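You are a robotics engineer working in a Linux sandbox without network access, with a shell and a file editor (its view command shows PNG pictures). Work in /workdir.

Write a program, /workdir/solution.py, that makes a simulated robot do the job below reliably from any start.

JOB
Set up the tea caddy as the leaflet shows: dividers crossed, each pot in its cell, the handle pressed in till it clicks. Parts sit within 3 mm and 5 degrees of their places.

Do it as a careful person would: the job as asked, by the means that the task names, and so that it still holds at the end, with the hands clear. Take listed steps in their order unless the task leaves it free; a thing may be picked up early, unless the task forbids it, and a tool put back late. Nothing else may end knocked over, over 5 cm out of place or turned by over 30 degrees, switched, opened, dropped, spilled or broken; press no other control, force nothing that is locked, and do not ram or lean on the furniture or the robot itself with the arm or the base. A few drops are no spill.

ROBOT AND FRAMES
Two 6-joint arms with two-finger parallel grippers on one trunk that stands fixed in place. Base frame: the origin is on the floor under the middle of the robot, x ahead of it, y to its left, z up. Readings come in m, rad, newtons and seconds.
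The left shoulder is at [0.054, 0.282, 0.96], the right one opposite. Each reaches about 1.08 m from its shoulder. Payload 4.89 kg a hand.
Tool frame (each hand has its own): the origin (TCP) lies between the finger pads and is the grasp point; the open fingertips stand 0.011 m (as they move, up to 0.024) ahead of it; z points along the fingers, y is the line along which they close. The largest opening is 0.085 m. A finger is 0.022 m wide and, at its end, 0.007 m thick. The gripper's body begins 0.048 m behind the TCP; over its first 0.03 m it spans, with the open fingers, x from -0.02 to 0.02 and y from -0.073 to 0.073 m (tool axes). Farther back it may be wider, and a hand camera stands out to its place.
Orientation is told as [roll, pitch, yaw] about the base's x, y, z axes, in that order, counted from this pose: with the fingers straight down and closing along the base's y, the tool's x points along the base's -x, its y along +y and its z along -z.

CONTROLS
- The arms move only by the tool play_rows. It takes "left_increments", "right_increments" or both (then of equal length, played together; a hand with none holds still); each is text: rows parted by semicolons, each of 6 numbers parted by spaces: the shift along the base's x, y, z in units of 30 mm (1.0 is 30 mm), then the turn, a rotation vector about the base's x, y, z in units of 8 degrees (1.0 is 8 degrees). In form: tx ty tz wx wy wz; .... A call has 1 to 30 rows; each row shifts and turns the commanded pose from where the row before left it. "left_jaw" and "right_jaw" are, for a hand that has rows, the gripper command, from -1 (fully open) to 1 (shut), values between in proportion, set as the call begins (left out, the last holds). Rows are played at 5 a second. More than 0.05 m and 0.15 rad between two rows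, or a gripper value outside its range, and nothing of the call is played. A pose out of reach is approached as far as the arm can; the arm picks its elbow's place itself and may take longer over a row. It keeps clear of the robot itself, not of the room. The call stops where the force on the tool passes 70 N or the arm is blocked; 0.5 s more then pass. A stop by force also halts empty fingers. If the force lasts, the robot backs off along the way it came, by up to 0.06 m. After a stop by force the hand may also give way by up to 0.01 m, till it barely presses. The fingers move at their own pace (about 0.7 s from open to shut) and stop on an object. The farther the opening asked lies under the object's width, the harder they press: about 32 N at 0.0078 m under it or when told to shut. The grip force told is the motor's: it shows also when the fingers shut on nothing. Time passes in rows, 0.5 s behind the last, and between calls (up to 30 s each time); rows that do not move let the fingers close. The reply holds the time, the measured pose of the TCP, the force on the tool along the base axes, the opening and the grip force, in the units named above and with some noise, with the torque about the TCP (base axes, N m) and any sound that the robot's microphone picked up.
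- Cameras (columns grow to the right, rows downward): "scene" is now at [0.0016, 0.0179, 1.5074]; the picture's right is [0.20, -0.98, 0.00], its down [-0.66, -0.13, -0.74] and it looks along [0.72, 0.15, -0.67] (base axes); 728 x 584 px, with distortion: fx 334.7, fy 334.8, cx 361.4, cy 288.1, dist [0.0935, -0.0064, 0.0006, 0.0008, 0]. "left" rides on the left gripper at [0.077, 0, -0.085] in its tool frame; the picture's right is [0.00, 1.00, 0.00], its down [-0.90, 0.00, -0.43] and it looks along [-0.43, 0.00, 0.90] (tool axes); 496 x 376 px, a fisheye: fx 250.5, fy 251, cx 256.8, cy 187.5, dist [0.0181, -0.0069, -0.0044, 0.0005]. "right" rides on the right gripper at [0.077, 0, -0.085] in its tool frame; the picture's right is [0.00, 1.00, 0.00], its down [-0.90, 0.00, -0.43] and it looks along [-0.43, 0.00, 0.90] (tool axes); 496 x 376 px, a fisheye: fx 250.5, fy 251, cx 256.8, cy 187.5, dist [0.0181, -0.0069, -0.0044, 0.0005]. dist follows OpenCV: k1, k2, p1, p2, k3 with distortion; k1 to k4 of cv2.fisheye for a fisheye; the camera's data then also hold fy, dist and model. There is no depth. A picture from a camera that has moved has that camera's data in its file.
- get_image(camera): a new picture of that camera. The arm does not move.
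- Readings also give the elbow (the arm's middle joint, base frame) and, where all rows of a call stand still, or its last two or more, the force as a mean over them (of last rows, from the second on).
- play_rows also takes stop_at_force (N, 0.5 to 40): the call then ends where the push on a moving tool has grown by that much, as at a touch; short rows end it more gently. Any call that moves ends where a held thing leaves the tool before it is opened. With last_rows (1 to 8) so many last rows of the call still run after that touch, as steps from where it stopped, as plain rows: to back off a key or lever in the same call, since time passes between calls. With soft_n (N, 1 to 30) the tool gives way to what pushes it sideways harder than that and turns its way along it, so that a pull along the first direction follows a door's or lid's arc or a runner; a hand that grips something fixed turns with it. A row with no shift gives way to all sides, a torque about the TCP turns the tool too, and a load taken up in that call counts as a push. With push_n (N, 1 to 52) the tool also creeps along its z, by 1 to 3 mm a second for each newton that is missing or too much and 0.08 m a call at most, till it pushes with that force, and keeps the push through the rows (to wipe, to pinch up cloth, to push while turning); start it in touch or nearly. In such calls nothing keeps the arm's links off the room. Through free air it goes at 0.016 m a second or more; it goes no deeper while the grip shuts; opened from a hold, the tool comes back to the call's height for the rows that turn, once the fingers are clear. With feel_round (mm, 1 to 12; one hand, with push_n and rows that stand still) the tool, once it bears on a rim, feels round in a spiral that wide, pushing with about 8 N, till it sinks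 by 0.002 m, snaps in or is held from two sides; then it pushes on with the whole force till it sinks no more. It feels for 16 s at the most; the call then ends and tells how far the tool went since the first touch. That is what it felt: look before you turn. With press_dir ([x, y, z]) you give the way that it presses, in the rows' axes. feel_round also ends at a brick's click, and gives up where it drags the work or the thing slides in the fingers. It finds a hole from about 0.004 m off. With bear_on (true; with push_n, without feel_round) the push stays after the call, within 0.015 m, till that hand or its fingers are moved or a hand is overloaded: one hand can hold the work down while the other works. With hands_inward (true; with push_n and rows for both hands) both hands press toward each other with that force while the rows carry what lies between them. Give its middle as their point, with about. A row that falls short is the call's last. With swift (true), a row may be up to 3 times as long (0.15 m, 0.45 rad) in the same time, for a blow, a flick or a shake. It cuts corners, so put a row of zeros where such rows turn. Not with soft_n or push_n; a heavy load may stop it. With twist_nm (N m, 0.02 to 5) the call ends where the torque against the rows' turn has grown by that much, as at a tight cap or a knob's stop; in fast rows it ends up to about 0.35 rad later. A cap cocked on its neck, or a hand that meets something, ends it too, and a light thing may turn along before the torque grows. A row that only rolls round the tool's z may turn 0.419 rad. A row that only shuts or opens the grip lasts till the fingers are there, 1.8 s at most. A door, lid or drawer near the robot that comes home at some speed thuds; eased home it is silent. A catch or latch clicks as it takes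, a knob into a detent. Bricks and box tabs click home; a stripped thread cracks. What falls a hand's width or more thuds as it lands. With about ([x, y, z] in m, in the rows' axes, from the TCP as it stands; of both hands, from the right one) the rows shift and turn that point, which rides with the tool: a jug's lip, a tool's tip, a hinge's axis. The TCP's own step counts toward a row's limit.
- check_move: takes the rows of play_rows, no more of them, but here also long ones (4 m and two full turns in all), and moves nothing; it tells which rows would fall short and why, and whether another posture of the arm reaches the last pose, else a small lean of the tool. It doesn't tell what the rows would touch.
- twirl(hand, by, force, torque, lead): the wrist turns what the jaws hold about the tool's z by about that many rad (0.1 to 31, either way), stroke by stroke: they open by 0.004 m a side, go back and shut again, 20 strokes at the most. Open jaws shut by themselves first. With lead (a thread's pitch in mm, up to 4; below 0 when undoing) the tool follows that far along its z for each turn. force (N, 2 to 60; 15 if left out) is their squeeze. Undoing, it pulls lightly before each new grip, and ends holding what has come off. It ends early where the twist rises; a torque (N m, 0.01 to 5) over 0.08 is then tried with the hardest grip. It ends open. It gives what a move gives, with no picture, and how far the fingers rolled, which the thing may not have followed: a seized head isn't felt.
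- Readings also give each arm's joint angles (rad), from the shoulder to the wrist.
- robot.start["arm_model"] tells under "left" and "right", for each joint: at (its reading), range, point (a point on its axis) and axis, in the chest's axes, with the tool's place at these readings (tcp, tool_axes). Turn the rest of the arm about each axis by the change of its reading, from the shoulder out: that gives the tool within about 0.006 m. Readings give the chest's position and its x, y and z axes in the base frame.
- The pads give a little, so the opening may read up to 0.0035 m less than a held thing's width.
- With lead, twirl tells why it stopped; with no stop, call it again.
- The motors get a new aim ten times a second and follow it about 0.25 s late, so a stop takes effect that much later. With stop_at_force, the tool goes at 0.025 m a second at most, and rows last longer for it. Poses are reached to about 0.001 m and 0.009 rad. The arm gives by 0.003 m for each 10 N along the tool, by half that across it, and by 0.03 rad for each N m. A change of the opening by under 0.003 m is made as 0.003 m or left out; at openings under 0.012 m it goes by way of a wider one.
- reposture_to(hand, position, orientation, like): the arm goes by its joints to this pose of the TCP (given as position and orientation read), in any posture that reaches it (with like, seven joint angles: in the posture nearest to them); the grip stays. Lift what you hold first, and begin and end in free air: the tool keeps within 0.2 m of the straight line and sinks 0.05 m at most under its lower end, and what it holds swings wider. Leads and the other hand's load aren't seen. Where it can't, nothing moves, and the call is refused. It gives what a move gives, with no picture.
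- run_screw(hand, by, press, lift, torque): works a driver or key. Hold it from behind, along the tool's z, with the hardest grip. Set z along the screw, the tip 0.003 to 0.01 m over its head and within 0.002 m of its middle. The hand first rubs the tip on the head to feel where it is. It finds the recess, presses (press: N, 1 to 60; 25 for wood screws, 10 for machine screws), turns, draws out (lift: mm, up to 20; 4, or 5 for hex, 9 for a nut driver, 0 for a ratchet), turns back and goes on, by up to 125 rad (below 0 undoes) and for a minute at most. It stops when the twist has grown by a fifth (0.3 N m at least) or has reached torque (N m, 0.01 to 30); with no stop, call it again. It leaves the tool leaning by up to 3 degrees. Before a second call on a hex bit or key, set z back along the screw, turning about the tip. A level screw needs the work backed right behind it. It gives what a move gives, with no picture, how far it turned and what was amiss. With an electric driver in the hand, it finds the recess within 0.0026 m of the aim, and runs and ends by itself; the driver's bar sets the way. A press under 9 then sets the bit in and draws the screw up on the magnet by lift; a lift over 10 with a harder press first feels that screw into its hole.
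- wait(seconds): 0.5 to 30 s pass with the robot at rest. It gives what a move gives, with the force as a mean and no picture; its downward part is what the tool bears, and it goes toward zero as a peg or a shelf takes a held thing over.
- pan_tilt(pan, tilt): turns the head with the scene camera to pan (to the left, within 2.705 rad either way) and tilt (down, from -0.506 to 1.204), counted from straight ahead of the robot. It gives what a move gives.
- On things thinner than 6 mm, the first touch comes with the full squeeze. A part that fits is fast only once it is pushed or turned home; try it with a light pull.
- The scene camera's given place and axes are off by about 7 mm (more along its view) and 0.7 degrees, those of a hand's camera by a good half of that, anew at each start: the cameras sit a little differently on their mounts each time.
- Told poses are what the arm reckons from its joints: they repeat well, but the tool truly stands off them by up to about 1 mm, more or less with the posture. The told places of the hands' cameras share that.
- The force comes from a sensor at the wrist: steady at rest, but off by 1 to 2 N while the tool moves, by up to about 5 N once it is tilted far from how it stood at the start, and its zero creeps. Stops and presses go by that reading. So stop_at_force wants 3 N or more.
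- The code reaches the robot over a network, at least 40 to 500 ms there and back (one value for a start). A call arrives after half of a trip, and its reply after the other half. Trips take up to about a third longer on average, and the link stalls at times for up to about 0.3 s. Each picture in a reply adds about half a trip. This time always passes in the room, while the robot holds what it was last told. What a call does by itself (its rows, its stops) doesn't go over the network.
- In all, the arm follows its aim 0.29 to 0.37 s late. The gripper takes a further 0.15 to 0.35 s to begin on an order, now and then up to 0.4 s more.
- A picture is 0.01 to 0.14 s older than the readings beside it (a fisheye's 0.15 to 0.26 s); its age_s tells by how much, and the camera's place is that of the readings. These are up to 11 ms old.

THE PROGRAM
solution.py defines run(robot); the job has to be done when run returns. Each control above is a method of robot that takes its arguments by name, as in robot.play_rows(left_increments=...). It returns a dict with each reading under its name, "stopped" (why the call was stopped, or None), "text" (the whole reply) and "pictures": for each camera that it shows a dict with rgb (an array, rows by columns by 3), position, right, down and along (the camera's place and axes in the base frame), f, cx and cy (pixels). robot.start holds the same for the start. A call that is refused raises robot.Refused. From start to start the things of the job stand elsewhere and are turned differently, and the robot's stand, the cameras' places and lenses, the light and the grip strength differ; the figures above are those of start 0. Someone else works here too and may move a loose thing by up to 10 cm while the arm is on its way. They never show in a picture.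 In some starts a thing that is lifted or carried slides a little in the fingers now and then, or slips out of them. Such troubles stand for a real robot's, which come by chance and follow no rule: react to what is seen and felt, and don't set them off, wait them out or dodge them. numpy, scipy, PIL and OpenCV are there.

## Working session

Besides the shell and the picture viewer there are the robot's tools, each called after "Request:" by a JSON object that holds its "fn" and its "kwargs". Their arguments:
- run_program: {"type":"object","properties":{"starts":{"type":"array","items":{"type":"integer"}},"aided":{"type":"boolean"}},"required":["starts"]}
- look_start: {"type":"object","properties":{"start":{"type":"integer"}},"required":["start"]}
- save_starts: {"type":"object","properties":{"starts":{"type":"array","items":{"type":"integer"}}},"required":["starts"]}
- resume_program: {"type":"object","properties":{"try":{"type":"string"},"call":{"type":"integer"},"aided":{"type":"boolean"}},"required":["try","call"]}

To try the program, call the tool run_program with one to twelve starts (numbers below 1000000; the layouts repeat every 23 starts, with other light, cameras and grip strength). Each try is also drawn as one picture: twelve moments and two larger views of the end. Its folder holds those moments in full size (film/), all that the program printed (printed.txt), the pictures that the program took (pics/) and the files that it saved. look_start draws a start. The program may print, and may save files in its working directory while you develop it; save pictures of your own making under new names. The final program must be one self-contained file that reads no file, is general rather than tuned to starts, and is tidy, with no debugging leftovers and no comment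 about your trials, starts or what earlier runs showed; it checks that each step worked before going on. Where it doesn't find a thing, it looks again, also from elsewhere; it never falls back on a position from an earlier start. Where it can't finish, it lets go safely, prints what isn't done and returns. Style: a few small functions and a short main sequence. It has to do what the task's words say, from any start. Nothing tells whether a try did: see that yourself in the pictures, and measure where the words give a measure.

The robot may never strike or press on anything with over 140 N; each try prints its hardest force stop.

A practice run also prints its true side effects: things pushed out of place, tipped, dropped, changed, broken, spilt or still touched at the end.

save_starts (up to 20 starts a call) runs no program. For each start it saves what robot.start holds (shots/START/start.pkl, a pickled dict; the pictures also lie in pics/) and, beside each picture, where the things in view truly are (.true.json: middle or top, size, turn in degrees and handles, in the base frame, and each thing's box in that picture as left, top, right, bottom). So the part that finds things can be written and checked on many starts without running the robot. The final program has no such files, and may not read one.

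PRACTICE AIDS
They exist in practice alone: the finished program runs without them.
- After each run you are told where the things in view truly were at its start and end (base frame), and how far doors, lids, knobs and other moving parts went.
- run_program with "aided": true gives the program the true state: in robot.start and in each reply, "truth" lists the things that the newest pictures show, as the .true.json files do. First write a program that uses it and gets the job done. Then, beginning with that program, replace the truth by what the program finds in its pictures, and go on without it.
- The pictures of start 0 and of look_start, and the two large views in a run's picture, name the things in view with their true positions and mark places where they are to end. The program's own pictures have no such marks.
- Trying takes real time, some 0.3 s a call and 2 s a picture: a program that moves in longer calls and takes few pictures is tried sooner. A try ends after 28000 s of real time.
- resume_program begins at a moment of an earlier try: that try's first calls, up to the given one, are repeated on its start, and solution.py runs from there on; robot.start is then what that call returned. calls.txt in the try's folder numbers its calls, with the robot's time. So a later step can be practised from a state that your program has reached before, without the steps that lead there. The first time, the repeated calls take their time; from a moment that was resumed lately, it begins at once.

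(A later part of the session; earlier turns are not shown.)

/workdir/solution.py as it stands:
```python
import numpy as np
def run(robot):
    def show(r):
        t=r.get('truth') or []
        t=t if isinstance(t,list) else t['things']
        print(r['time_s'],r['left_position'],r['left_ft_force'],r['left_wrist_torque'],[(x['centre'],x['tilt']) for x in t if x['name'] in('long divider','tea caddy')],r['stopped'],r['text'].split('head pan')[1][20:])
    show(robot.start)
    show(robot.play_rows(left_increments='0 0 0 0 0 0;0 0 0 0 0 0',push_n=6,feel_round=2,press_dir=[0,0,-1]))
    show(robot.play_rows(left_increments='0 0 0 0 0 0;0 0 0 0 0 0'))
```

```bash
cd /workdir; ls; cat build.sh; wc -l src/*.py dev/*.py; cat src/a_geometry.py
```

```text
build.sh
dev
pics
runs
shots
solution.py
src
src_008
start0
view
#!/bin/bash
# build.sh [final]
cd /workdir
if [ "$1" = final ]; then cat src/[a-y]_*.py | grep -v '# dbg$' > solution.py; else cat src/[a-z]_*.py > solution.py; fi
python -m py_compile solution.py && wc -l solution.py; rm -rf __pycache__
  276 src/a_geometry.py
  266 src/b_vision.py
   89 src/c_arm.py
  174 src/d_scene.py
  132 src/e_plan.py
  138 src/f_job.py
  120 src/z_debug.py
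   26 dev/col.py
   32 dev/core.py
   23 dev/data.py
   51 dev/dimfit.py
    8 dev/f1.py
   18 dev/f2.py
   46 dev/f3.py
   14 dev/f4.py
   45 dev/lib0.py
   28 dev/lib1.py
    9 dev/load.py
   10 dev/mont.py
   13 dev/q1.py
    7 dev/q2.py
   14 dev/q3.py
   10 dev/q4.py
   19 dev/r1.py
   34 dev/replay.py
   10 dev/summ.py
   13 dev/summ2.py
   19 dev/t1.py
   18 dev/t2.py
   12 dev/t3.py
   30 dev/t4.py
    5 dev/v1.py
   78 dev/vis0.py
 1787 total
"""Sets up the tea caddy as its leaflet shows: dividers, pots, handle.

Every thing is a small solid model whose outline is fitted to the edges in the hand
cameras' pictures. Poses are 4 x 4 matrices; lengths are in m unless they carry MM.
"""
import collections
import functools
import itertools

import cv2
import numpy as np
from numpy.linalg import inv, norm
from scipy import ndimage
from scipy.spatial import Delaunay
from scipy.spatial.transform import Rotation

MM = 0.001
DEG = np.pi / 180
TABLE_HEIGHT = 0.74
DOWN = np.diag([-1.0, 1.0, -1.0, 1.0])


class Stuck(Exception):
    """A step that could not be done."""


class Mishap(Exception):
    """A step that went wrong and can be tried again."""


# ---------------------------------------------------------------- poses and shapes

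def frame(x=0.0, y=0.0, z=0.0, roll=0.0, pitch=0.0, yaw=0.0):
    pose = np.eye(4)
    pose[:3, :3] = Rotation.from_euler("xyz", [roll, pitch, yaw]).as_matrix()
    pose[:3, 3] = x, y, z
    return pose


def apply(pose, points):
    return np.asarray(points) @ pose[:3, :3].T + pose[:3, 3]


def raised(pose, by):
    return frame(z=by) @ pose


def heading(pose):
    return np.arctan2(pose[1, 0], pose[0, 0])


def turn_between(a, b):
    return Rotation.from_matrix(b[:3, :3] @ a[:3, :3].T).as_rotvec()


def wrap(angle):
    return (angle + np.pi) % (2 * np.pi) - np.pi


def unit(vectors):
    return vectors / (norm(vectors, axis=-1, keepdims=True) + 1e-12)


def cost_of(option):
    return option[0]


def grid(radius, step):
    """Level offsets that cover a square."""
    ticks = np.arange(-round(radius / step), round(radius / step) + 1) * step
    return np.array([(x, y, 0.0) for x in ticks for y in ticks])


def box(x0, x1, y0, y1, z0, z1, mirror=""):
    """A box given in mm, with its mirror images in x and y if asked."""
    boxes = [np.array([[x0, y0, z0], [x1, y1, z1]]) * MM]
    for axis in mirror:
        flip = np.where(np.arange(3) == "xy".index(axis), -1, 1)
        boxes += [np.sort(b * flip, axis=0) for b in boxes]
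    return boxes


class Blocks:
    """A shape made of boxes. It looks the same after each of its `turns` about z."""

    def __init__(self, boxes, turns=(0.0, np.pi), step=2.5 * MM):
        self.boxes, self.turns = np.array(boxes), turns
        low, high = self.boxes[:, 0], self.boxes[:, 1]
        self.core = np.vstack([low + share * (high - low) for share in (0.2, 0.4, 0.6, 0.8)])
        points, tangents = [], []
        for (start, end), axis in itertools.product(self.boxes, range(3)):
            along, a, b = np.roll(np.eye(3), -axis, axis=0)
            size = end - start
            count = max(1, int(size[axis] / step))
            line = start + np.outer((np.arange(count) + 0.5) / count, along * size)
            edges = np.vstack([line + (i * a + j * b) * size for i in (0, 1) for j in (0, 1)])
            filled = sum(self.distance(edges + 0.2 * MM * (i * a + j * b)) < 0
                         for i in (-1, 1) for j in (-1, 1))
            points.append(edges[filled % 2 == 1])
            tangents.append(np.tile(along, (len(points[-1]), 1)))
        self.points, self.tangents = np.vstack(points), np.vstack(tangents)

    def distance(self, points):
        beyond = np.maximum(self.boxes[:, 0] - points[:, None], points[:, None] - self.boxes[:, 1])
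        return (norm(np.maximum(beyond, 0), axis=2) + np.minimum(beyond.max(2), 0)).min(1)

    def hides(self, eye, points):
        rays = (points - eye + 1e-9)[:, None]
        a, b = (self.boxes[:, 0] + 1e-5 - eye) / rays, (self.boxes[:, 1] - 1e-5 - eye) / rays
        enter, leave = np.minimum(a, b).max(2), np.maximum(a, b).min(2)
        return ((enter < leave) & (leave > 0) & (enter < 1 - MM / norm(rays, axis=2))).any(1)

    def outline(self, eye, stride=1):
        seen = ~self.hides(eye, self.points[::stride])
        return self.points[::stride][seen], self.tangents[::stride][seen]


class Pot:
    """A round body with a narrower cap."""
    DRUMS = np.array([[24.7, 2, 48], [18.7, 58, 73.6]]) * MM
    SOLIDS = np.array([[24.3, 2, 47.6], [21.0, 47, 52], [18.3, 52, 73.2]]) * MM
    turns = np.arange(24) * 15 * DEG

    def __init__(self):
        around = np.arange(60) * 6 * DEG
        ring = np.column_stack([np.cos(around), np.sin(around), np.zeros(60)])
        self.points = np.vstack([ring * r + [0, 0, z] for r, *ends in self.DRUMS for z in ends])
        self.tangents = np.tile(np.cross([0, 0, 1], ring), (4, 1))
        self.core = np.vstack([ring[::10] * r * MM + [0, 0, z * MM]
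                               for r, z in ((6, 72), (14, 72), (14, 62), (21, 50))])

    def distance(self, points):
        radial, z = norm(points[:, :2], axis=1)[:, None], points[:, 2:]
        radius, low, high = self.SOLIDS.T
        return np.maximum(radial - radius, np.maximum(low - z, z - high)).min(1) - 0.7 * MM

    def hides(self, eye, points):
        rays = points - eye + 1e-9
        radius, low, high = self.SOLIDS.T
        flat = (rays[:, :2] ** 2).sum(1)[:, None]
        nearest = -(rays[:, :2] @ eye[:2])[:, None] / flat
        half = np.sqrt(np.maximum(nearest ** 2 - (eye[:2] @ eye[:2] - radius ** 2) / flat, 0))
        a, b = (low - eye[2]) / rays[:, 2:], (high - eye[2]) / rays[:, 2:]
        enter = np.maximum(nearest - half, np.minimum(a, b))
        leave = np.minimum(nearest + half, np.maximum(a, b))
        return ((enter < leave) & (leave > 0) & (enter < 1)).any(1)

    def outline(self, eye, stride=1):
        points, tangents = [self.points], [self.tangents]
        for (radius, low, high), side in itertools.product(self.DRUMS, (-1, 1)):
            at = np.arctan2(eye[1], eye[0]) + side * np.arccos(min(1, radius / norm(eye[:2])))
            points.append([(radius * np.cos(at), radius * np.sin(at), z)
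                           for z in np.arange(low + 2 * MM, high, 2.5 * MM)])
            tangents.append(np.tile([0.0, 0.0, 1.0], (len(points[-1]), 1)))
        points, tangents = np.vstack(points)[::stride], np.vstack(tangents)[::stride]
        seen = ~self.hides(eye, points)
        return points[seen], tangents[seen]


def fingertip(opening):
    """How far the fingertips stand ahead of the TCP at this opening."""
    return np.sqrt(0.0575 ** 2 - (opening / 2 - 0.0057) ** 2) - 0.0332


@functools.lru_cache(maxsize=None)
def gripper(opening_mm):
    """Fingers, linkages, palm and camera in the tool frame."""
    half, tip = opening_mm / 2, fingertip(opening_mm * MM) / MM
    swing = 0.8 * (1 - opening_mm / 85)
    knuckle = (30.6 + 31.7 * np.cos(swing - 0.12), -83.1 + 31.7 * np.sin(swing - 0.12))
    boxes = (box(-11, 11, half, half + 7, tip - 38, tip, "y")
             + box(-8, 8, half + 7, half + 13, tip - 45, tip - 6, "y")
             + box(-10, 10, half + 7, half + 25, tip - 56, tip - 38, "y")
             + box(-18, 18, -32, 32, -80, -49) + box(-36, 36, -38, 38, -290, -78)
             + box(-54, -30, -20, 20, -100, -60) + box(68, 102, -15, 15, -115, -84))
    for depth, start, end in ((14, (half + 25.5, tip - 51), knuckle),
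                              (19.5, (half + 7.5, tip - 44.5), (13.2, -77))):
        for y, z in np.linspace(start, end, 6):
            boxes += box(-depth, depth, y - 6, y + 6, z - 6, z + 6, "y")
    return Blocks(boxes, step=10 * MM)


# ---------------------------------------------------------------- the kit and the leaflet
# Each shape has x along its length and z up from its foot.

CADDY = Blocks(box(-94, 94, -64.5, 64.5, 0, 10.3) + box(-94, 94, 60.5, 64.5, 10.3, 52, "y")
               + box(90, 94, -60.5, 60.5, 10.3, 52, "x") + box(32.8, 90, 56.5, 60.5, 10.3, 52, "xy")
               + box(-26.2, 26.2, 56.5, 60.5, 10.3, 52, "y") + box(86, 90, 3.3, 56.5, 10.3, 52, "xy")
               + box(102, 104.2, -13.5, 13.5, 14, 46, "x") + box(94, 102, 11.2, 13.5, 14, 46, "xy"))
SHORT = Blocks(box(-59.5, 59.5, -2.5, 2.5, 0, 21) + box(3.3, 59.5, -2.5, 2.5, 21, 42, "x"), step=1.2 * MM)
LONG = Blocks(box(-89, 89, -2.5, 2.5, 21, 42) + box(-26.2, 26.2, -2.5, 2.5, 0, 21)
              + box(32.8, 89, -2.5, 2.5, 0, 21, "x"), step=1.2 * MM)
HANDLE = Blocks(box(95, 101, -10, 10, 0, 112, "x") + box(-95, 95, -8.85, 8.85, 98.7, 109.6), step=2 * MM)
RACK = Blocks(box(-108, 108, -70, 70, 0, 8)
              + [b + [0, y * MM, 0] for y, length, gap in ((-59, 40, 3.7), (-24, 40, 3.7), (11, 50, 3.7), (51, 106, 11.2))
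                 for b in box(-length, length, gap, gap + 4.5, 8, 19.5, "y")], turns=(0.0,))
POT = Pot()

# How a shape is handled: its width there, the openings to take and to leave it, the fingertips'
# height on it, how deep it goes into the caddy, and the places to grip along it.
Handling = collections.namedtuple("Handling", "width take leave tips depth places")
HANDLING = {shape: Handling(*np.array(sizes) * MM, np.array(places) * MM) for shape, sizes, places in (
    (SHORT, (5, 18, 15, 18, 42), (0, 20, -20)),
    (LONG, (5, 18, 15, 18, 42), (0, 55, -55)),
    (HANDLE, (18, 36, 32, 88, 28.5), (0, 30, -30)),
    (POT, (37.4, 58, 46, 58, 42), (0,)))}

# Colours against the table's: log of red / green, of blue / green and of brightness; then their spreads.
COLOURS = {
    "oak": ((0.16, -0.42, -0.5), (0.1, 0.2, 0.7)),
    "beech": ((0.3, -0.35, -0.7), (0.12, 0.2, 0.7)),
    "walnut": ((0.28, -0.2, -1.5), (0.17, 0.22, 0.7)),
    "red": ((0.95, -0.05, -0.85), (0.35, 0.25, 0.7)),
    "white": ((-0.04, 0.1, -0.05), (0.08, 0.12, 0.5)),
    "green": ((-0.7, -0.45, -0.8), (0.25, 0.2, 0.7)),
    "yellow": ((0.17, -1.25, -0.4), (0.12, 0.5, 0.7)),
    "black": ((-0.04, 0.12, -1.45), (0.12, 0.17, 0.55)),
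    "blue": ((-0.52, 0.62, -0.65), (0.25, 0.25, 0.7)),
}


class Thing:
    """A shape with its pose. It moves with its `carrier`: the rack, the caddy, an arm or none.

    `home` is its place in the caddy and `slot` its place in the rack. Until it has been found,
    it counts as lying far below the floor.
    """

    def __init__(self, name, shape, colour, home=None, slot=None):
        self.name, self.shape, self.colour, self.home, self.slot = name, shape, colour, home, slot
        self.carrier, self.local = None, frame(z=-9)

    @property
    def pose(self):
        return self.carrier.pose @ self.local if self.carrier else self.local

    @pose.setter
    def pose(self, pose):
        self.local = inv(self.carrier.pose) @ pose if self.carrier else pose

    def ride(self, carrier):
        pose, self.carrier = self.pose, carrier
        self.pose = pose

    @property
    def points(self):
        return apply(self.pose, self.shape.points[::1 + len(self.shape.points) // 250])

    def hides(self, eye, points):
        into = inv(self.pose)
        return self.shape.hides(apply(into, eye), apply(into, points))

    def distance(self, points):
        return self.shape.distance(apply(inv(self.pose), points))


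def leaflet():
    """The parts in the leaflet's order. The caddy's lettered front faces its -y."""
    def home(x, y, z=10, yaw=0.0):
        return frame(x * MM, y * MM, z * MM, yaw=yaw)

    def slot(y):
        return frame(0, y * MM, 8 * MM)

    return [
        Thing("first short divider", SHORT, "walnut", home(-29.5, 0, yaw=90 * DEG), slot(-59)),
        Thing("second short divider", SHORT, "walnut", home(29.5, 0, yaw=90 * DEG), slot(-24)),
        Thing("long divider", LONG, "walnut", home(0, 0), slot(11)),
        Thing("cardamom pot", POT, "green", home(59, 29.5)),
        Thing("sugar pot", POT, "white", home(0, 29.5)),
        Thing("tea pot", POT, "red", home(-59, 29.5)),
        Thing("milk powder pot", POT, "blue", home(59, -29.5)),
        Thing("coffee pot", POT, "black", home(0, -29.5)),
        Thing("ginger pot", POT, "yellow", home(-59, -29.5)),
        Thing("handle", HANDLE, "walnut", home(0, 0, 17.5), slot(51)),
    ]
```

```bash
cd /workdir; cat src/b_vision.py src/c_arm.py
```

```text
# ---------------------------------------------------------------- pictures

GRID = 5 * MM
MOUNT_SLACK = (4 * MM,) * 3 + (0.007,) * 3
RESTING = (0.01, 0.01, 0.5 * MM, 0.003, 0.003, 0.1)


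class View:
    """A picture with its camera. `arm` is the arm that carries the camera, if any."""

    def __init__(self, picture, arm=None):
        self.picture, self.arm = picture, arm
        self.rgb = picture["rgb"].astype(np.float32)
        self.told = np.eye(4)
        axes = np.column_stack([picture[key] for key in ("right", "down", "along")])
        self.told[:3, :3], self.told[:3, 3] = Rotation.from_matrix(axes).as_matrix(), picture["position"]
        self.opening = arm.opening if arm else None
        self.free = self.unblocked()

    @property
    def camera(self):
        return self.told @ self.arm.correction if self.arm else self.told

    @property
    def eye(self):
        return self.camera[:3, 3]

    @property
    def tool(self):
        return self.told @ inv(self.arm.mount)

    def lens(self, points):
        """Pixels of points that are given in the camera's frame."""
        x, y, z = np.moveaxis(points, -1, 0)
        k = self.picture["dist"]
        if self.picture["model"] == "fisheye":
            radius = np.hypot(x, y) + 1e-9
            angle = np.minimum(np.arctan2(radius, z), 1.6)
            gain = angle * np.polyval([k[3], k[2], k[1], k[0], 1], angle ** 2) / radius
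            u, v = x * gain, y * gain
        else:
            x, y = (np.clip(a / np.maximum(z, MM), -2, 2) for a in (x, y))
            r2 = x * x + y * y
            gain = np.polyval([k[4], k[1], k[0], 1], r2)
            u = x * gain + 2 * k[2] * x * y + k[3] * (r2 + 2 * x * x)
            v = y * gain + 2 * k[3] * x * y + k[2] * (r2 + 2 * y * y)
        return np.stack([u * self.picture["f"] + self.picture["cx"],
                         v * self.picture["fy"] + self.picture["cy"]], -1)

    def pixels(self, points):
        return self.lens(apply(inv(self.camera), points))

    def unblocked(self):
        """The pixels that show neither the picture's border nor the camera's own gripper."""
        free = np.zeros(self.rgb.shape[:2], np.uint8)
        free[2:-2, 2:-2] = 1
        if self.arm:
            rows, columns = np.indices(free.shape)
            free[np.hypot(columns - self.picture["cx"], rows - self.picture["cy"]) > 1.04 * self.picture["f"]] = 0
            for low, high in gripper(round(self.opening / MM)).boxes:
                if high[0] < 0.06:
                    corners = np.array(list(itertools.product(*np.linspace(low, high, 3).T)))
                    hull = cv2.convexHull(self.pixels(apply(self.tool, corners)).astype(np.int32))
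                    cv2.fillConvexPoly(free, hull, 0)
        return cv2.erode(free, np.ones((5, 5), np.uint8)) > 0

    def sample(self, image, pixels, *layer):
        columns = np.clip(np.rint(pixels[..., 0]).astype(int), 0, image.shape[1] - 1)
        rows = np.clip(np.rint(pixels[..., 1]).astype(int), 0, image.shape[0] - 1)
        return image[(rows, columns) + layer]

    def shows(self, points, others=()):
        """Which of these points are in plain view."""
        seen = self.sample(self.free, self.pixels(points))
        for other in others:
            seen[seen] = ~other.hides(self.eye, points[seen])
        return seen

    def tones(self):
        """Each pixel's colour against that of the table, in the terms of COLOURS."""
        logs = np.log(cv2.GaussianBlur(self.rgb, (0, 0), 1.0) + 4)
        tones = np.dstack([logs[..., 0] - logs[..., 1], logs[..., 2] - logs[..., 1], np.log(np.exp(logs).mean(2))])
        some = tones[self.free & (self.rgb.max(2) < 250)][::5]
        table = np.array([0.09, -0.22])
        for radius in (0.16, 0.1):
            pale = some[norm(some[:, :2] - table, axis=1) < radius]
            level = np.percentile(pale[:, 2], 80) if len(pale) > 100 else some[:, 2].max()
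            if len(pale) > 100:
                table = np.median(pale[pale[:, 2] > level - 0.15, :2], axis=0)
        return tones - [*table, level]

    def likeness(self, colour):
        middle, spread = COLOURS[colour]
        return np.exp(-0.5 * (((self.tones - middle) / spread) ** 2).sum(2) ** 1.5 / 4)

    def contrasts(self):
        """Each pixel's relative contrast across eight directions."""
        smooth = cv2.GaussianBlur(self.rgb, (0, 0), 1.0)
        level = norm(smooth, axis=2) + 40
        down, right = np.gradient(smooth, axis=(0, 1))
        return np.dstack([norm(np.cos(a) * right + np.sin(a) * down, axis=2) / level
                          for a in np.arange(8, dtype=np.float32) * np.float32(np.pi / 8)])

    def edges(self):
        """From 0 to 1: how clearly an edge crosses each of the eight directions."""
        aligned = self.contrasts / (self.contrasts.max(2, keepdims=True) + 1e-6)
        return np.minimum(self.contrasts / 0.04, 1) * aligned ** 6

    def normals(self, points, tangents):
        """Pixels of outline points, the outline's normals there, and the normals' direction numbers."""
        pixels = self.pixels(points)
        normals = unit(self.pixels(points + tangents * MM) - pixels)[:, ::-1] * [1, -1]
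        return pixels, normals, np.rint(np.arctan2(normals[:, 1], normals[:, 0]) * 8 / np.pi).astype(int) % 8

    def nearest_edges(self, pixels, normals, reach):
        """Offset (px) and weight of the best edge within reach along each normal."""
        steps = np.arange(-reach - 1.5, reach + 1.6, 0.5)
        profile = 0
        for aside in (-1.5, 0, 1.5):
            at = (pixels + aside * normals[:, ::-1] * [1, -1])[:, None] + steps[:, None] * normals[:, None]
            profile += cv2.remap(self.rgb, at.astype(np.float32), None, cv2.INTER_CUBIC) / 3
        slope = norm(profile[:, 3:] - profile[:, :-3], axis=2)
        contrast = (slope / (norm(profile[:, 3:] + profile[:, :-3], axis=2) / 2 + 40))[:, 1:-1]
        offsets = steps[1:-4] + 0.75
        before, here, after = slope[:, :-2], slope[:, 1:-1], slope[:, 2:]
        peaks = np.where((here >= before) & (here > after) & (contrast > 0.03), np.minimum(contrast, 0.2), 0)
        best = np.arange(len(pixels)), (peaks * np.exp(-(offsets / reach) ** 2)).argmax(1)
        fine = 0.25 * (before - after) / np.minimum(before - 2 * here + after, -1e-6)
        return (offsets + fine.clip(-0.5, 0.5))[best], peaks[best] / 0.2


def visible_outline(view, shape, pose, others, most=2000):
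    """The shape's outline points in plain view: in the shape's frame, then as in View.normals."""
    points, tangents = shape.outline(apply(inv(pose), view.eye), 1 + len(shape.points) // most)
    placed, tangents = apply(pose, points), tangents @ pose[:3, :3].T
    seen = norm(np.cross(unit(placed - view.eye), tangents), axis=1) > 0.2
    if others is not None:
        seen &= view.shows(placed, others)
    return (points[seen], *view.normals(placed[seen], tangents[seen]))


def fit(views, shape, start, slack, others=(), reaches=(6, 3, 1.5, 1.5), axes=np.eye(4), guesses=None):
    """The pose near `start` that lays the shape's outline on the edges in the views.

    `slack` is how far it may be off, as shifts and turns about `axes`. With `guesses`, the pose
    as each view alone has it, the camera's place on its gripper is corrected too.
    """
    pivot = axes.copy()
    pivot[:3, 3] = apply(start, shape.core.mean(0))
    stiffness = 1 / np.r_[slack, MOUNT_SLACK if guesses else [1e-9] * 6] ** 2
    arm, state, pose = views[0].arm, np.zeros(12), start
    correction = arm.correction if guesses else None
    for stage, reach in enumerate(reaches):
        matches = []
        for view, guess in zip(views, guesses if guesses and not stage else itertools.repeat(pose)):
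            points, pixels, normals, _ = visible_outline(view, shape, guess, others)
            if len(points):
                offsets, weights = view.nearest_edges(pixels, normals, reach if guess is pose else 1.5)
                matches.append((view, points, pixels + offsets[:, None] * normals, normals, weights))
        for _ in range(4):
            hessian, gradient = np.diag(stiffness), stiffness * state
            for view, points, targets, normals, weights in matches:
                seen = apply(inv(view.camera) @ pose, points)
                pixels = view.lens(seen)
                misses = ((pixels - targets) * normals).sum(1)
                pull = np.column_stack([((view.lens(seen + d) - pixels) * normals).sum(1) / 1e-5
                                        for d in np.eye(3) * 1e-5])
                turned = pull @ (inv(view.camera) @ pivot)[:3, :3]
                levers = apply(inv(pivot) @ pose, points) - state[:3]
                jacobian = np.hstack([turned, np.cross(levers, turned), -pull, -np.cross(seen, pull)])
                trust = 2 * weights / (1 + (misses / (0.3 * reach)) ** 2)
                hessian = hessian + jacobian.T @ (jacobian * trust[:, None])
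                gradient = gradient + jacobian.T @ (misses * trust)
            state -= np.linalg.solve(hessian, gradient)
            pose = pivot @ frame(*state[:6]) @ inv(pivot) @ start
            if guesses:
                arm.correction = correction @ frame(*state[6:])
    return pose


def share_in_view(view, thing, others):
    """The share of a thing's outline on the camera's side that nothing else hides."""
    seen, whole = (len(visible_outline(view, thing.shape, thing.pose, hiding, 400)[0]) for hiding in (others, None))
    return seen / max(1, whole)


def agreement(view, thing, others=()):
    """From 0 to 1: how well the view bears out that the thing is at its pose."""
    points, pixels, normals, directions = visible_outline(view, thing.shape, thing.pose, others)
    core = apply(thing.pose, thing.shape.core)
    core = core[view.shows(core, others)]
    if len(points) < 30 or len(core) < 2 or share_in_view(view, thing, others) < 0.2:
        return 0.0
    offsets, weights = view.nearest_edges(pixels, normals, 2.5)
    met = (weights > 0) * np.exp(-(offsets / 1.2) ** 2) * np.minimum(2 * view.sample(view.edges, pixels, directions), 1)
    colour = view.sample(view.likeness(thing.colour), view.pixels(core)).mean()
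    return met.sum() / (len(met) + 10) * min(1.0, colour / 0.6)


def colour_scores(view, thing, centre, radius, stances):
    """How well the colour suits each stance at each point of a grid around `centre`."""
    likeness = view.likeness(thing.colour) * view.free
    margin, size = 26, 2 * round(radius / GRID) + 1
    ground = centre + grid(radius + margin * GRID, GRID)

    @functools.cache
    def layer(height):
        return view.sample(likeness, view.pixels(ground + [0, 0, height * GRID])).reshape(size + 2 * margin, -1)

    core = thing.shape.core[::1 + len(thing.shape.core) // 32]
    return np.array([np.mean([layer(k)[i:i + size, j:j + size] for i, j, k in cells], axis=0)
                     for cells in (np.rint(apply(s, core) / GRID).astype(int) + [margin, margin, 0] for s in stances)])


def candidates(view, thing, centre, radius, stances, count=5):
    """The likeliest rough poses of a thing that stands in one of `stances` around `centre`."""
    tiles = 2 * round(radius / (9 * GRID)) + 1
    colours = colour_scores(view, thing, centre, (9 * tiles - 1) / 2 * GRID, stances)
    colours = colours.reshape(-1, tiles, 9, tiles, 9).swapaxes(2, 3).reshape(-1, 81)
    spread = int(np.clip(0.003 * view.picture["f"] / norm(view.eye - centre), 1, 6))
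    edges = cv2.dilate(view.edges, np.ones((2 * spread + 1,) * 2, np.uint8))
    edges[~view.free] = 0.4
    places = list(itertools.product(stances, centre + 9 * grid(tiles // 2 * GRID, GRID)))
    shifts, found, best = grid(4 * GRID, GRID), [], colours.max(1)
    for index in np.argsort(-best)[:min(300, (best > max(0.3, min(0.6, 0.75 * best.max()))).sum())]:
        pose = frame(*places[index][1]) @ places[index][0]
        points, _, _, directions = visible_outline(view, thing.shape, pose, None, most=200)
        shape = view.sample(edges, view.pixels(apply(pose, points) + shifts[:, None]), directions)
        scores = shape.mean(1) * np.minimum(colours[index] / 0.7, 1)
        found.append((scores.max(), frame(*shifts[scores.argmax()]) @ pose))
    return [pose for _, pose in sorted(found, key=cost_of)[-count:]]


def upright(thing, span=np.pi):
    """Stances of a standing thing, turned by up to `span` from its known heading."""
    steps = int(min(span, np.pi / len(thing.shape.turns)) / (5.9 * DEG)) * (thing.shape is not POT)
    return [frame(yaw=heading(thing.pose) + step * 6 * DEG) for step in range(-steps, steps + 1)]


def search(view, thing, centre, radius, stances, others, slack=RESTING):
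    """The agreement and pose of the best match for a thing in one view."""
    known, matches = thing.pose, []
    for guess in [known] + candidates(view, thing, centre, radius, stances):
        thing.pose = guess
        thing.pose = fit([view], thing.shape, guess, slack, others)
        matches.append((agreement(view, thing, others), thing.pose))
    thing.pose = known
    return max(matches, key=cost_of)


def lettering(view, wall, others):
    """How much the middle of a long wall varies along its length; None if it can't be seen well."""
    face = np.array([[(x, -64.6, z) for x in range(-60, 61)] for z in range(16, 38)]) * MM
    points = apply(wall, face)
    seen = view.shows(points.reshape(-1, 3), others).reshape(points.shape[:2]).all(0)
    if -unit(view.eye - points.mean((0, 1))) @ wall[:3, 1] < 0.22 or seen.sum() < 45:
        return None
    patch = np.log(cv2.remap(view.rgb[..., 0], view.pixels(points).astype(np.float32), None, cv2.INTER_CUBIC) + 10)
    detail = ndimage.gaussian_filter(patch, (2, 1)) - ndimage.gaussian_filter(patch, (2, 6))
    note('patch', patch, seen)  # dbg
    return np.percentile(np.abs(detail[:, seen]).max(0), 50)


# ---------------------------------------------------------------- the arms

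class Arm:
    """An arm with its gripper and camera. `aim` is the pose that it was last told to take."""

    def __init__(self, robot, hand):
        self.robot, self.hand, self.side = robot, hand, 1 if hand == "left" else -1
        self.base = np.array([0.06, 0.42 * self.side, 0.96])
        self.read(robot.start)
        self.aim = self.pose
        self.mount = inv(self.pose) @ View(robot.start["pictures"][hand]).told
        self.correction, self.calibrated = np.eye(4), False
        self.swing_limit = self.posture(self.pose)[0] if hand == "left" else np.inf
        swing = self.posture(self.pose)[0] - (hand == "right") * 25 * DEG
        self.rest = frame(*self.base[:2], self.pose[2, 3], yaw=swing) @ frame(0.35, -0.1333 * self.side) @ DOWN

    def read(self, reply):
        self.reply = reply
        self.pose = frame(*reply[self.hand + "_position"], *reply[self.hand + "_orientation"]) @ DOWN
        self.opening = reply[self.hand + "_width"]

    def posture(self, pose):
        """The swing of the arm's plane, the arm's stretch, the tool's lean and the tool's yaw."""
        along = pose[:3, 2]
        wrist = pose[:3, 3] - 0.2422 * along - self.base
        swing = np.arctan2(wrist[1], wrist[0]) + self.side * np.arcsin(min(1, 0.1333 / norm(wrist[:2])))
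        normal = np.array([-np.sin(swing), np.cos(swing), 0])
        stretch = norm(wrist - 0.0997 * unit(np.cross(along, normal)) + 0.1333 * self.side * normal)
        lean = unit(np.cross([0, 0, -1], along)) * np.arccos(np.clip(-along[2], -1, 1))
        yaw = heading(Rotation.from_rotvec(-lean).as_matrix() @ (pose @ DOWN)[:3, :3])
        return swing, stretch, lean, swing + wrap(yaw - swing)

    def strain(self, pose):
        """How awkward a pose is; infinite if it is out of reach or swings the arm toward the wall."""
        swing, stretch, lean, yaw = self.posture(pose)
        if stretch > 0.805 or norm(lean) > 52 * DEG or abs(yaw - swing) > 140 * DEG or swing > self.swing_limit:
            return np.inf
        return norm(lean) + 0.15 * (yaw - swing) ** 2 + 12 * max(0, stretch - 0.77)

    def line(self, start, end, step=0.04):
        """The poses of the rows from one pose to another. The wrist never winds past its back."""
        first, last = (np.r_[pose[:3, 3], np.hstack(self.posture(pose)[2:])] for pose in (start, end))
        count = max(norm((last - first)[:3]) / step, (norm((last - first)[3:6]) + abs(last - first)[6]) / 0.13)
        poses = []
        for state in np.linspace(first, last, int(count) + 2)[1:]:
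            pose = frame(*state[:3], yaw=state[6]) @ DOWN
            pose[:3, :3] = Rotation.from_rotvec(state[3:6]).as_matrix() @ pose[:3, :3]
            poses.append(pose)
        return poses

    def go(self, *goals, opening=None, step=0.04, still=2, **options):
        """Moves through these poses, then stands still for some rows. False if it was stopped."""
        poses = [self.aim]
        for goal in goals:
            poses += self.line(poses[-1], goal, step)
        poses += [poses[-1]] * still
        if opening is not None:
            options[self.hand + "_jaw"] = float(np.clip(1 - 2 * opening / 0.085, -1, 1))
        while len(poses) > 1:
            batch, poses = poses[:31], poses[30:]
            rows = (np.r_[(b - a)[:3, 3] / 0.03, turn_between(a, b) / (8 * DEG)] for a, b in itertools.pairwise(batch))
            text = ";".join(" ".join(f"{value:.5f}" for value in row) for row in rows)
            self.read(self.robot.play_rows(**{self.hand + "_increments": text}, **options))
            note('go', self, batch[-1], options)  # dbg
            if self.reply["stopped"] or "out of reach" in self.reply["text"]:
                self.aim = self.pose
                return False
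            self.aim = batch[-1].copy()
        if still > 1 and norm((self.aim - self.pose)[:3, 3]) < 3 * MM:
            self.aim[:3, 3] = self.pose[:3, 3]
        return True

    def feel(self, goal, force=5):
        """Moves slowly until it touches. True if it got there untouched."""
        return self.go(goal, step=4 * MM, still=1, stop_at_force=force)

    def look(self):
        return View(self.robot.get_image(camera=self.hand)["pictures"][self.hand], self)

    def vantage(self, point, distance, twist=0.0, aside=0.0, lean=0.0):
        """A pose in reach that points the hand at `point`, leaning no more than it must."""
        outward = np.arctan2(*(point - self.base)[1::-1])
        for lean in np.arange(lean, 50 * DEG, 5 * DEG):
            pose = frame(*point, pitch=-lean, yaw=outward) @ frame(yaw=twist) @ DOWN @ frame(aside, 0, -distance)
            if self.strain(raised(pose, 0.02)) < np.inf:
                return pose
        return None
```

```bash
cd /workdir; cat src/d_scene.py src/e_plan.py
```

```text
# ---------------------------------------------------------------- knowing where things are

SURE = 0.52


class Scene:
    """The arms, the things on the table as last seen, and the pictures taken so far."""

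    def __init__(self, robot):
        self.robot, self.table, self.spread = robot, TABLE_HEIGHT, None
        self.arms = [Arm(robot, "left"), Arm(robot, "right")]
        self.caddy, self.rack = Thing("caddy", CADDY, "oak"), Thing("rack", RACK, "beech")
        self.parts = leaflet()
        for part in self.parts:
            if part.slot is not None:
                part.carrier, part.local = self.rack, part.slot
        self.things = [self.caddy, self.rack] + self.parts
        pictures = robot.start["pictures"]
        self.views = [View(pictures["scene"])] + [View(pictures[arm.hand], arm) for arm in self.arms]

    def others(self, thing):
        return [other for other in self.things if other is not thing]

    def riders(self, carrier):
        return [part for part in self.parts if part.carrier is carrier]

    def sought(self, thing):
        """What to look for, and what may hide it. The rack is known by the parts that stand in it."""
        riders = self.riders(thing)
        if thing is not self.rack or not riders:
            return thing, self.others(thing)
        laden = Thing(thing.name, laden_rack(riders), "walnut")
        laden.pose = thing.pose
        return laden, [other for other in self.others(thing) if other not in riders]

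    def match(self, views, thing, centre, radius, stances):
        """Takes over a thing's pose from the view that shows it best. False if none shows it."""
        sought, others = self.sought(thing)
        centre = np.array([*centre[:2], self.table])
        score, pose = max((search(view, sought, centre, radius, stances, others) for view in views), key=cost_of)
        note('match', views, thing, score, pose, radius)  # dbg
        if score > SURE:
            thing.pose = pose
        return score > SURE

    def follow(self, view, thing):
        """Finds a loose thing at or near its known pose."""
        centre = thing.pose[:3, 3]
        return (self.match([view], thing, centre, 0.02, upright(thing, 6 * DEG))
                or self.match([view], thing, centre, 0.13, upright(thing, 40 * DEG)))

    def look(self, arm, focus=None):
        """Takes a picture and keeps up with the loose things in it, the one in focus aside."""
        view = arm.look()
        self.views.append(view)
        note('view', view, self)  # dbg
        for thing in self.things:
            if thing.carrier or thing is focus or norm(thing.pose[:3, 3] - view.eye) > 0.4 or not arm.calibrated:
                continue
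            sought, others = self.sought(thing)
            if share_in_view(view, sought, others) > 0.6 and agreement(view, sought, others) < SURE:
                self.follow(view, thing)
        return view

    def lookouts(self, centre):
        """New views of a place on the table, from one standpoint after another."""
        for shift in ((0, 0), (0, -0.15), (0, 0.15), (-0.15, 0), (0.15, 0)):
            for arm in sorted(self.arms, key=lambda arm: not arm.calibrated):
                pose = arm.vantage(np.array([*(centre[:2] + shift), self.table]), 0.22, aside=0.03)
                if pose is not None and (arm.hand == "left" or not self.riders(self.arms[0])):
                    travel(self, arm, pose, opening=None if self.riders(arm) else 0.085)
                    yield self.look(arm)
                    break
        for arm in self.arms:
            travel(self, arm, arm.rest)
        yield View(self.robot.get_image(camera="scene")["pictures"]["scene"])

    def find(self, thing, centre, radius, stances):
        """Looks for a thing from several places until it is found."""
        if not any(self.match([view], thing, centre, radius, stances) for view in self.lookouts(centre)):
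            raise Stuck(f"the {thing.name} was not found")

    def confirm(self, arm, thing):
        """Looks at a loose thing from where the hand is. True if it is still about where it was."""
        known, view = thing.pose, self.look(arm, thing)
        if not self.follow(view, thing):
            self.find(thing, known[:3, 3], 0.2, upright(thing))
            return False
        return norm((thing.pose - known)[:3, 3]) < 0.012 and norm(turn_between(known, thing.pose)) < 5 * DEG

    def refine(self, view, part, slack, axes):
        """Fits a part that rides on something, from its known pose on. Returns the agreement."""
        part.pose = fit([view], part.shape, part.pose, slack, self.others(part), axes=axes)
        score = agreement(view, part, self.others(part))
        note('refine', view, part, score)  # dbg
        return score


def laden_rack(riders):
    parts = Blocks([b + part.slot[:3, 3] for part in riders for b in part.shape.boxes])
    laden = Blocks([*parts.boxes, RACK.boxes[0]], turns=(0.0,), step=3 * MM)
    laden.core = parts.core
    return laden


def survey(scene):
    """Finds all things, calibrates the left camera and tells the caddy's front from its back."""
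    head, left = scene.views[0], scene.arms[0]
    ahead = head.camera[:3, 2]
    middle = head.eye + ahead * (scene.table - head.eye[2]) / ahead[2]
    loose = [thing for thing in scene.things if not thing.carrier]
    missing = [thing for thing in loose if not scene.match(scene.views, thing, middle, 0.5, upright(thing))]
    for thing in missing:
        scene.find(thing, middle, 0.5, upright(thing))
    views = calibrate(scene, left)
    scene.table = scene.caddy.pose[2, 3]
    for thing in loose[1:]:
        scene.match(views, thing, thing.pose[:3, 3], 0.02, upright(thing, 6 * DEG))
    face_front(scene, views)
    left.swing_limit = left.posture(raised(scene.parts[-1].pose, 0.1) @ DOWN)[0] + 1.5 * DEG
    scene.spread = Delaunay([thing.pose[:2, 3] for thing in loose])


def calibrate(scene, arm):
    """Finds how the camera truly sits on its gripper, from views of the caddy. Returns the views."""
    caddy = scene.caddy
    for _ in range(3):
        outward = np.arctan2(*(caddy.pose[:3, 3] - arm.base)[1::-1])
        square = wrap(4 * (heading(caddy.pose) - outward)) / 4
        views, guesses = [], []
        for twist, aside, lean in ((-90, 0.06, 0), (0, 0.06, 10), (90, 0.06, 0), (30, -0.03, 25)):
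            pose = arm.vantage(apply(caddy.pose, [0, 0, 0.05]), 0.08, square + twist * DEG, aside, lean * DEG)
            if pose is not None:
                travel(scene, arm, pose, opening=0.085)
                view = scene.look(arm)
                if scene.follow(view, caddy):
                    views.append(view)
                    guesses.append(fit([view], CADDY, caddy.pose, (0.01,) * 3 + (0.02,) * 3, scene.others(caddy)))
        if len(views) >= 3:
            start = frame(*caddy.pose[:2, 3], scene.table, yaw=heading(caddy.pose))
            slack = (0.02, 0.02, 0.002, 0.002, 0.002, 0.1)
            caddy.pose = fit(views, CADDY, start, slack, scene.others(caddy), (20, 3, 1.5, 1.5), guesses=guesses)
            scores = [agreement(view, caddy, scene.others(caddy)) for view in views]
            note('calibrated', arm, caddy, scores)  # dbg
            if min(scores) > SURE:
                arm.calibrated = True
                return views
            arm.correction = np.eye(4)
        else:
            scene.find(caddy, caddy.pose[:3, 3], 0.3, upright(caddy))
    raise Stuck("the caddy could not be measured")


def face_front(scene, views):
    """Turns the caddy's pose so that its lettered wall is the front."""
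    caddy, votes = scene.caddy, 0.0
    for view, (turn, sign) in itertools.product(views, ((0.0, 1), (np.pi, -1))):
        marks = lettering(view, caddy.pose @ frame(yaw=turn), scene.others(caddy))
        note('lettering', turn, marks, heading(caddy.pose))  # dbg
        if marks is not None:
            votes += sign * np.log(marks / 0.04)
    if votes < 0:
        caddy.pose = caddy.pose @ frame(yaw=np.pi)


def free_spots(scene, thing):
    """Places between the things, and so surely on the table, the roomiest and nearest first."""
    ground = np.array([*scene.caddy.pose[:2, 3], scene.table]) + grid(0.4, 0.02)
    ground = ground[scene.spread.find_simplex(ground[:, :2]) >= 0]
    room = np.min([other.distance(ground + [0, 0, 5 * MM]) for other in scene.others(thing)], axis=0)
    costs = 0.05 * norm(ground - thing.pose[:3, 3], axis=1) - np.minimum(room, 0.08)
    return [frame(*ground[i]) for i in np.argsort(costs) if room[i] > 0.035]


# ---------------------------------------------------------------- planning and travelling

# `grip` is the tool's pose in the part's frame. The fingers tip a divider in its slot by `rock`
# where the hand needs the room. The part is to end at `place` on `carrier`.
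Plan = collections.namedtuple("Plan", "cost arm part rock grip carrier place")


def skyline(scene, things):
    """For each centimetre of the table, the height that clears everything near it."""
    heights = np.full((256, 256), scene.table + 0.072)
    for thing in things:
        np.maximum.at(heights, tuple(np.rint(thing.points[:, :2].T / 0.01).astype(int) % 256), thing.points[:, 2])
    return ndimage.maximum_filter(heights, 7, mode="wrap") + 0.014


def headroom(heights, body, pose):
    """How far a pose must be raised for these points of the hand to pass over everything."""
    points = apply(pose, body)
    return max(0.0, (heights[tuple(np.rint(points[:, :2].T / 0.01).astype(int) % 256)] - points[:, 2]).max())


def hand_points(opening, shape=None, pose=None):
    points = gripper(round(opening / MM)).points[::3]
    return points if shape is None else np.vstack([points, apply(pose, shape.points[::5])])


def travel(scene, arm, goal, opening=None):
    """Lifts the hand, takes it over everything in its way, and ends at a safe height over `goal`."""
    for other in scene.arms:
        if other is not arm and goal is not arm.rest and norm((other.aim - other.rest)[:3, 3]) > 0.02:
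            travel(scene, other, other.rest)
    load = scene.riders(arm)
    heights = skyline(scene, [thing for thing in scene.things if thing not in load])
    body = hand_points(opening or arm.opening, *[item for part in load for item in (part.shape, part.local)])
    for _ in range(3):
        lift = headroom(heights, body, arm.aim)
        if lift > 0.02 and opening:
            arm.go(raised(arm.aim, lift), step=0.025, still=0)
            lift = 0.0
        start, end = raised(arm.aim, lift), raised(goal, headroom(heights, body, goal))
        rise = [raised(arm.aim, by) for by in (0.004, 0.014, 0.034) if by < lift] + [start] * (2 if lift > 0.01 else 0)
        poses = arm.line(start, end)
        lifts = ndimage.maximum_filter1d([headroom(heights, body, pose) for pose in poses], 3)
        over = [raised(pose, by) for pose, by in zip(poses[:-1], lifts)]
        if arm.go(*rise, *over, end, opening=opening, step=0.048):
            return
        if load and not holds_on(arm, load[0]):
            raise Mishap(f"the {load[0].name} slipped out")
    raise Mishap(f"the {arm.hand} arm did not get through")


def holds_on(arm, part):
    return abs(arm.opening - HANDLING[part.shape].width) < 4 * MM


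def clearance(scene, part, tool, opening):
    """The least gap between the gripper and anything but the part."""
    hand = Thing("hand", gripper(round(opening / MM)), None)
    hand.pose = tool
    points = apply(tool, hand.shape.points)
    points = points[points[:, 2] < scene.table + 0.135]
    gaps = [0.02, *(points[:, 2] - scene.table)]
    for other in scene.others(part):
        if len(points) and norm((other.pose - tool)[:2, 3]) < 0.25:
            gaps.append(other.distance(points).min())
            if gaps[-1] < 0.02:
                gaps.append(hand.distance(other.points).min())
    return min(gaps)


def holds(shape):
    """Tool poses in a shape's frame that grip it, leaning more or less along the pads."""
    handling = HANDLING[shape]
    for tilt, along in itertools.product(np.array([0, 10, 20, 30, 40, 45, -15, -30, -45]) * DEG, handling.places):
        tips = frame(along, 0, handling.tips + 0.011 * abs(np.sin(tilt)), pitch=-tilt)
        yield 8 * abs(along), tips @ DOWN @ frame(z=-fingertip(handling.width))


def best_turn(scene, arm, part, pose, hold, opening, heights):
    """The cost and turn of the best of a symmetric part's like poses, for a hand with this hold."""
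    best = (np.inf, None)
    body = hand_points(opening, part.shape, inv(hold))
    turns = [(arm.strain(pose @ frame(yaw=turn) @ hold), frame(yaw=turn)) for turn in part.shape.turns]
    for strain, turn in sorted(turns, key=cost_of):
        if strain >= best[0]:
            break
        tool = pose @ turn @ hold
        cost = max(strain, arm.strain(raised(tool, headroom(heights, body, tool))))
        if cost < best[0]:
            gap = clearance(scene, part, tool, opening)
            best = min(best, (cost + max(0, 0.8 - gap / 0.012) if gap > MM else np.inf, turn), key=cost_of)
    return best


def plan_with(scene, arm, part, carrier, place):
    """The least awkward way for an arm to take a part to a place, or None."""
    best, handling = Plan(np.inf, *[None] * 6), HANDLING[part.shape]
    heights, end = skyline(scene, scene.others(part)), carrier.pose @ place if carrier else place
    rolls = (0, -6 * DEG, 6 * DEG) if part.carrier is scene.rack and part.shape is not HANDLE else (0,)
    for (extra, hold), roll in itertools.product(holds(part.shape), rolls):
        rock, extra = frame(z=6 * MM, roll=roll) @ frame(z=-6 * MM), extra + abs(roll)
        start = part.pose @ rock
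        least = [min(arm.strain(pose @ frame(yaw=turn) @ hold) for turn in part.shape.turns) for pose in (start, end)]
        if extra + sum(least) < best.cost:
            take, first = best_turn(scene, arm, part, start, hold, handling.take, heights)
            leave, last = best_turn(scene, arm, part, end, hold, handling.leave, heights)
            if extra + take + leave < best.cost:
                best = Plan(extra + take + leave, arm, part, rock, first @ hold, carrier, place @ last @ inv(first))
    return best if best.arm else None


def plan_direct(scene, part, carrier, place):
    """A plan for the left arm or, with a pot that it can't manage, for the right. None if there is none."""
    arms = scene.arms if part.shape is POT else scene.arms[:1]
    return next(filter(None, (plan_with(scene, arm, part, carrier, place) for arm in arms)), None)


def plan_move(scene, part, carrier, place):
    """A plan that takes a part to a place or else to a free spot from which it can get there."""
    plan, start = plan_direct(scene, part, carrier, place), part.pose
    for spot in [] if plan else free_spots(scene, part):
        part.pose = spot
        onward = plan_direct(scene, part, carrier, place)
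        part.pose = start
        plan = onward and plan_direct(scene, part, None, spot)
        if plan:
            break
    if not plan:
        raise Stuck(f"no way was found to move the {part.name}")
    return plan
```

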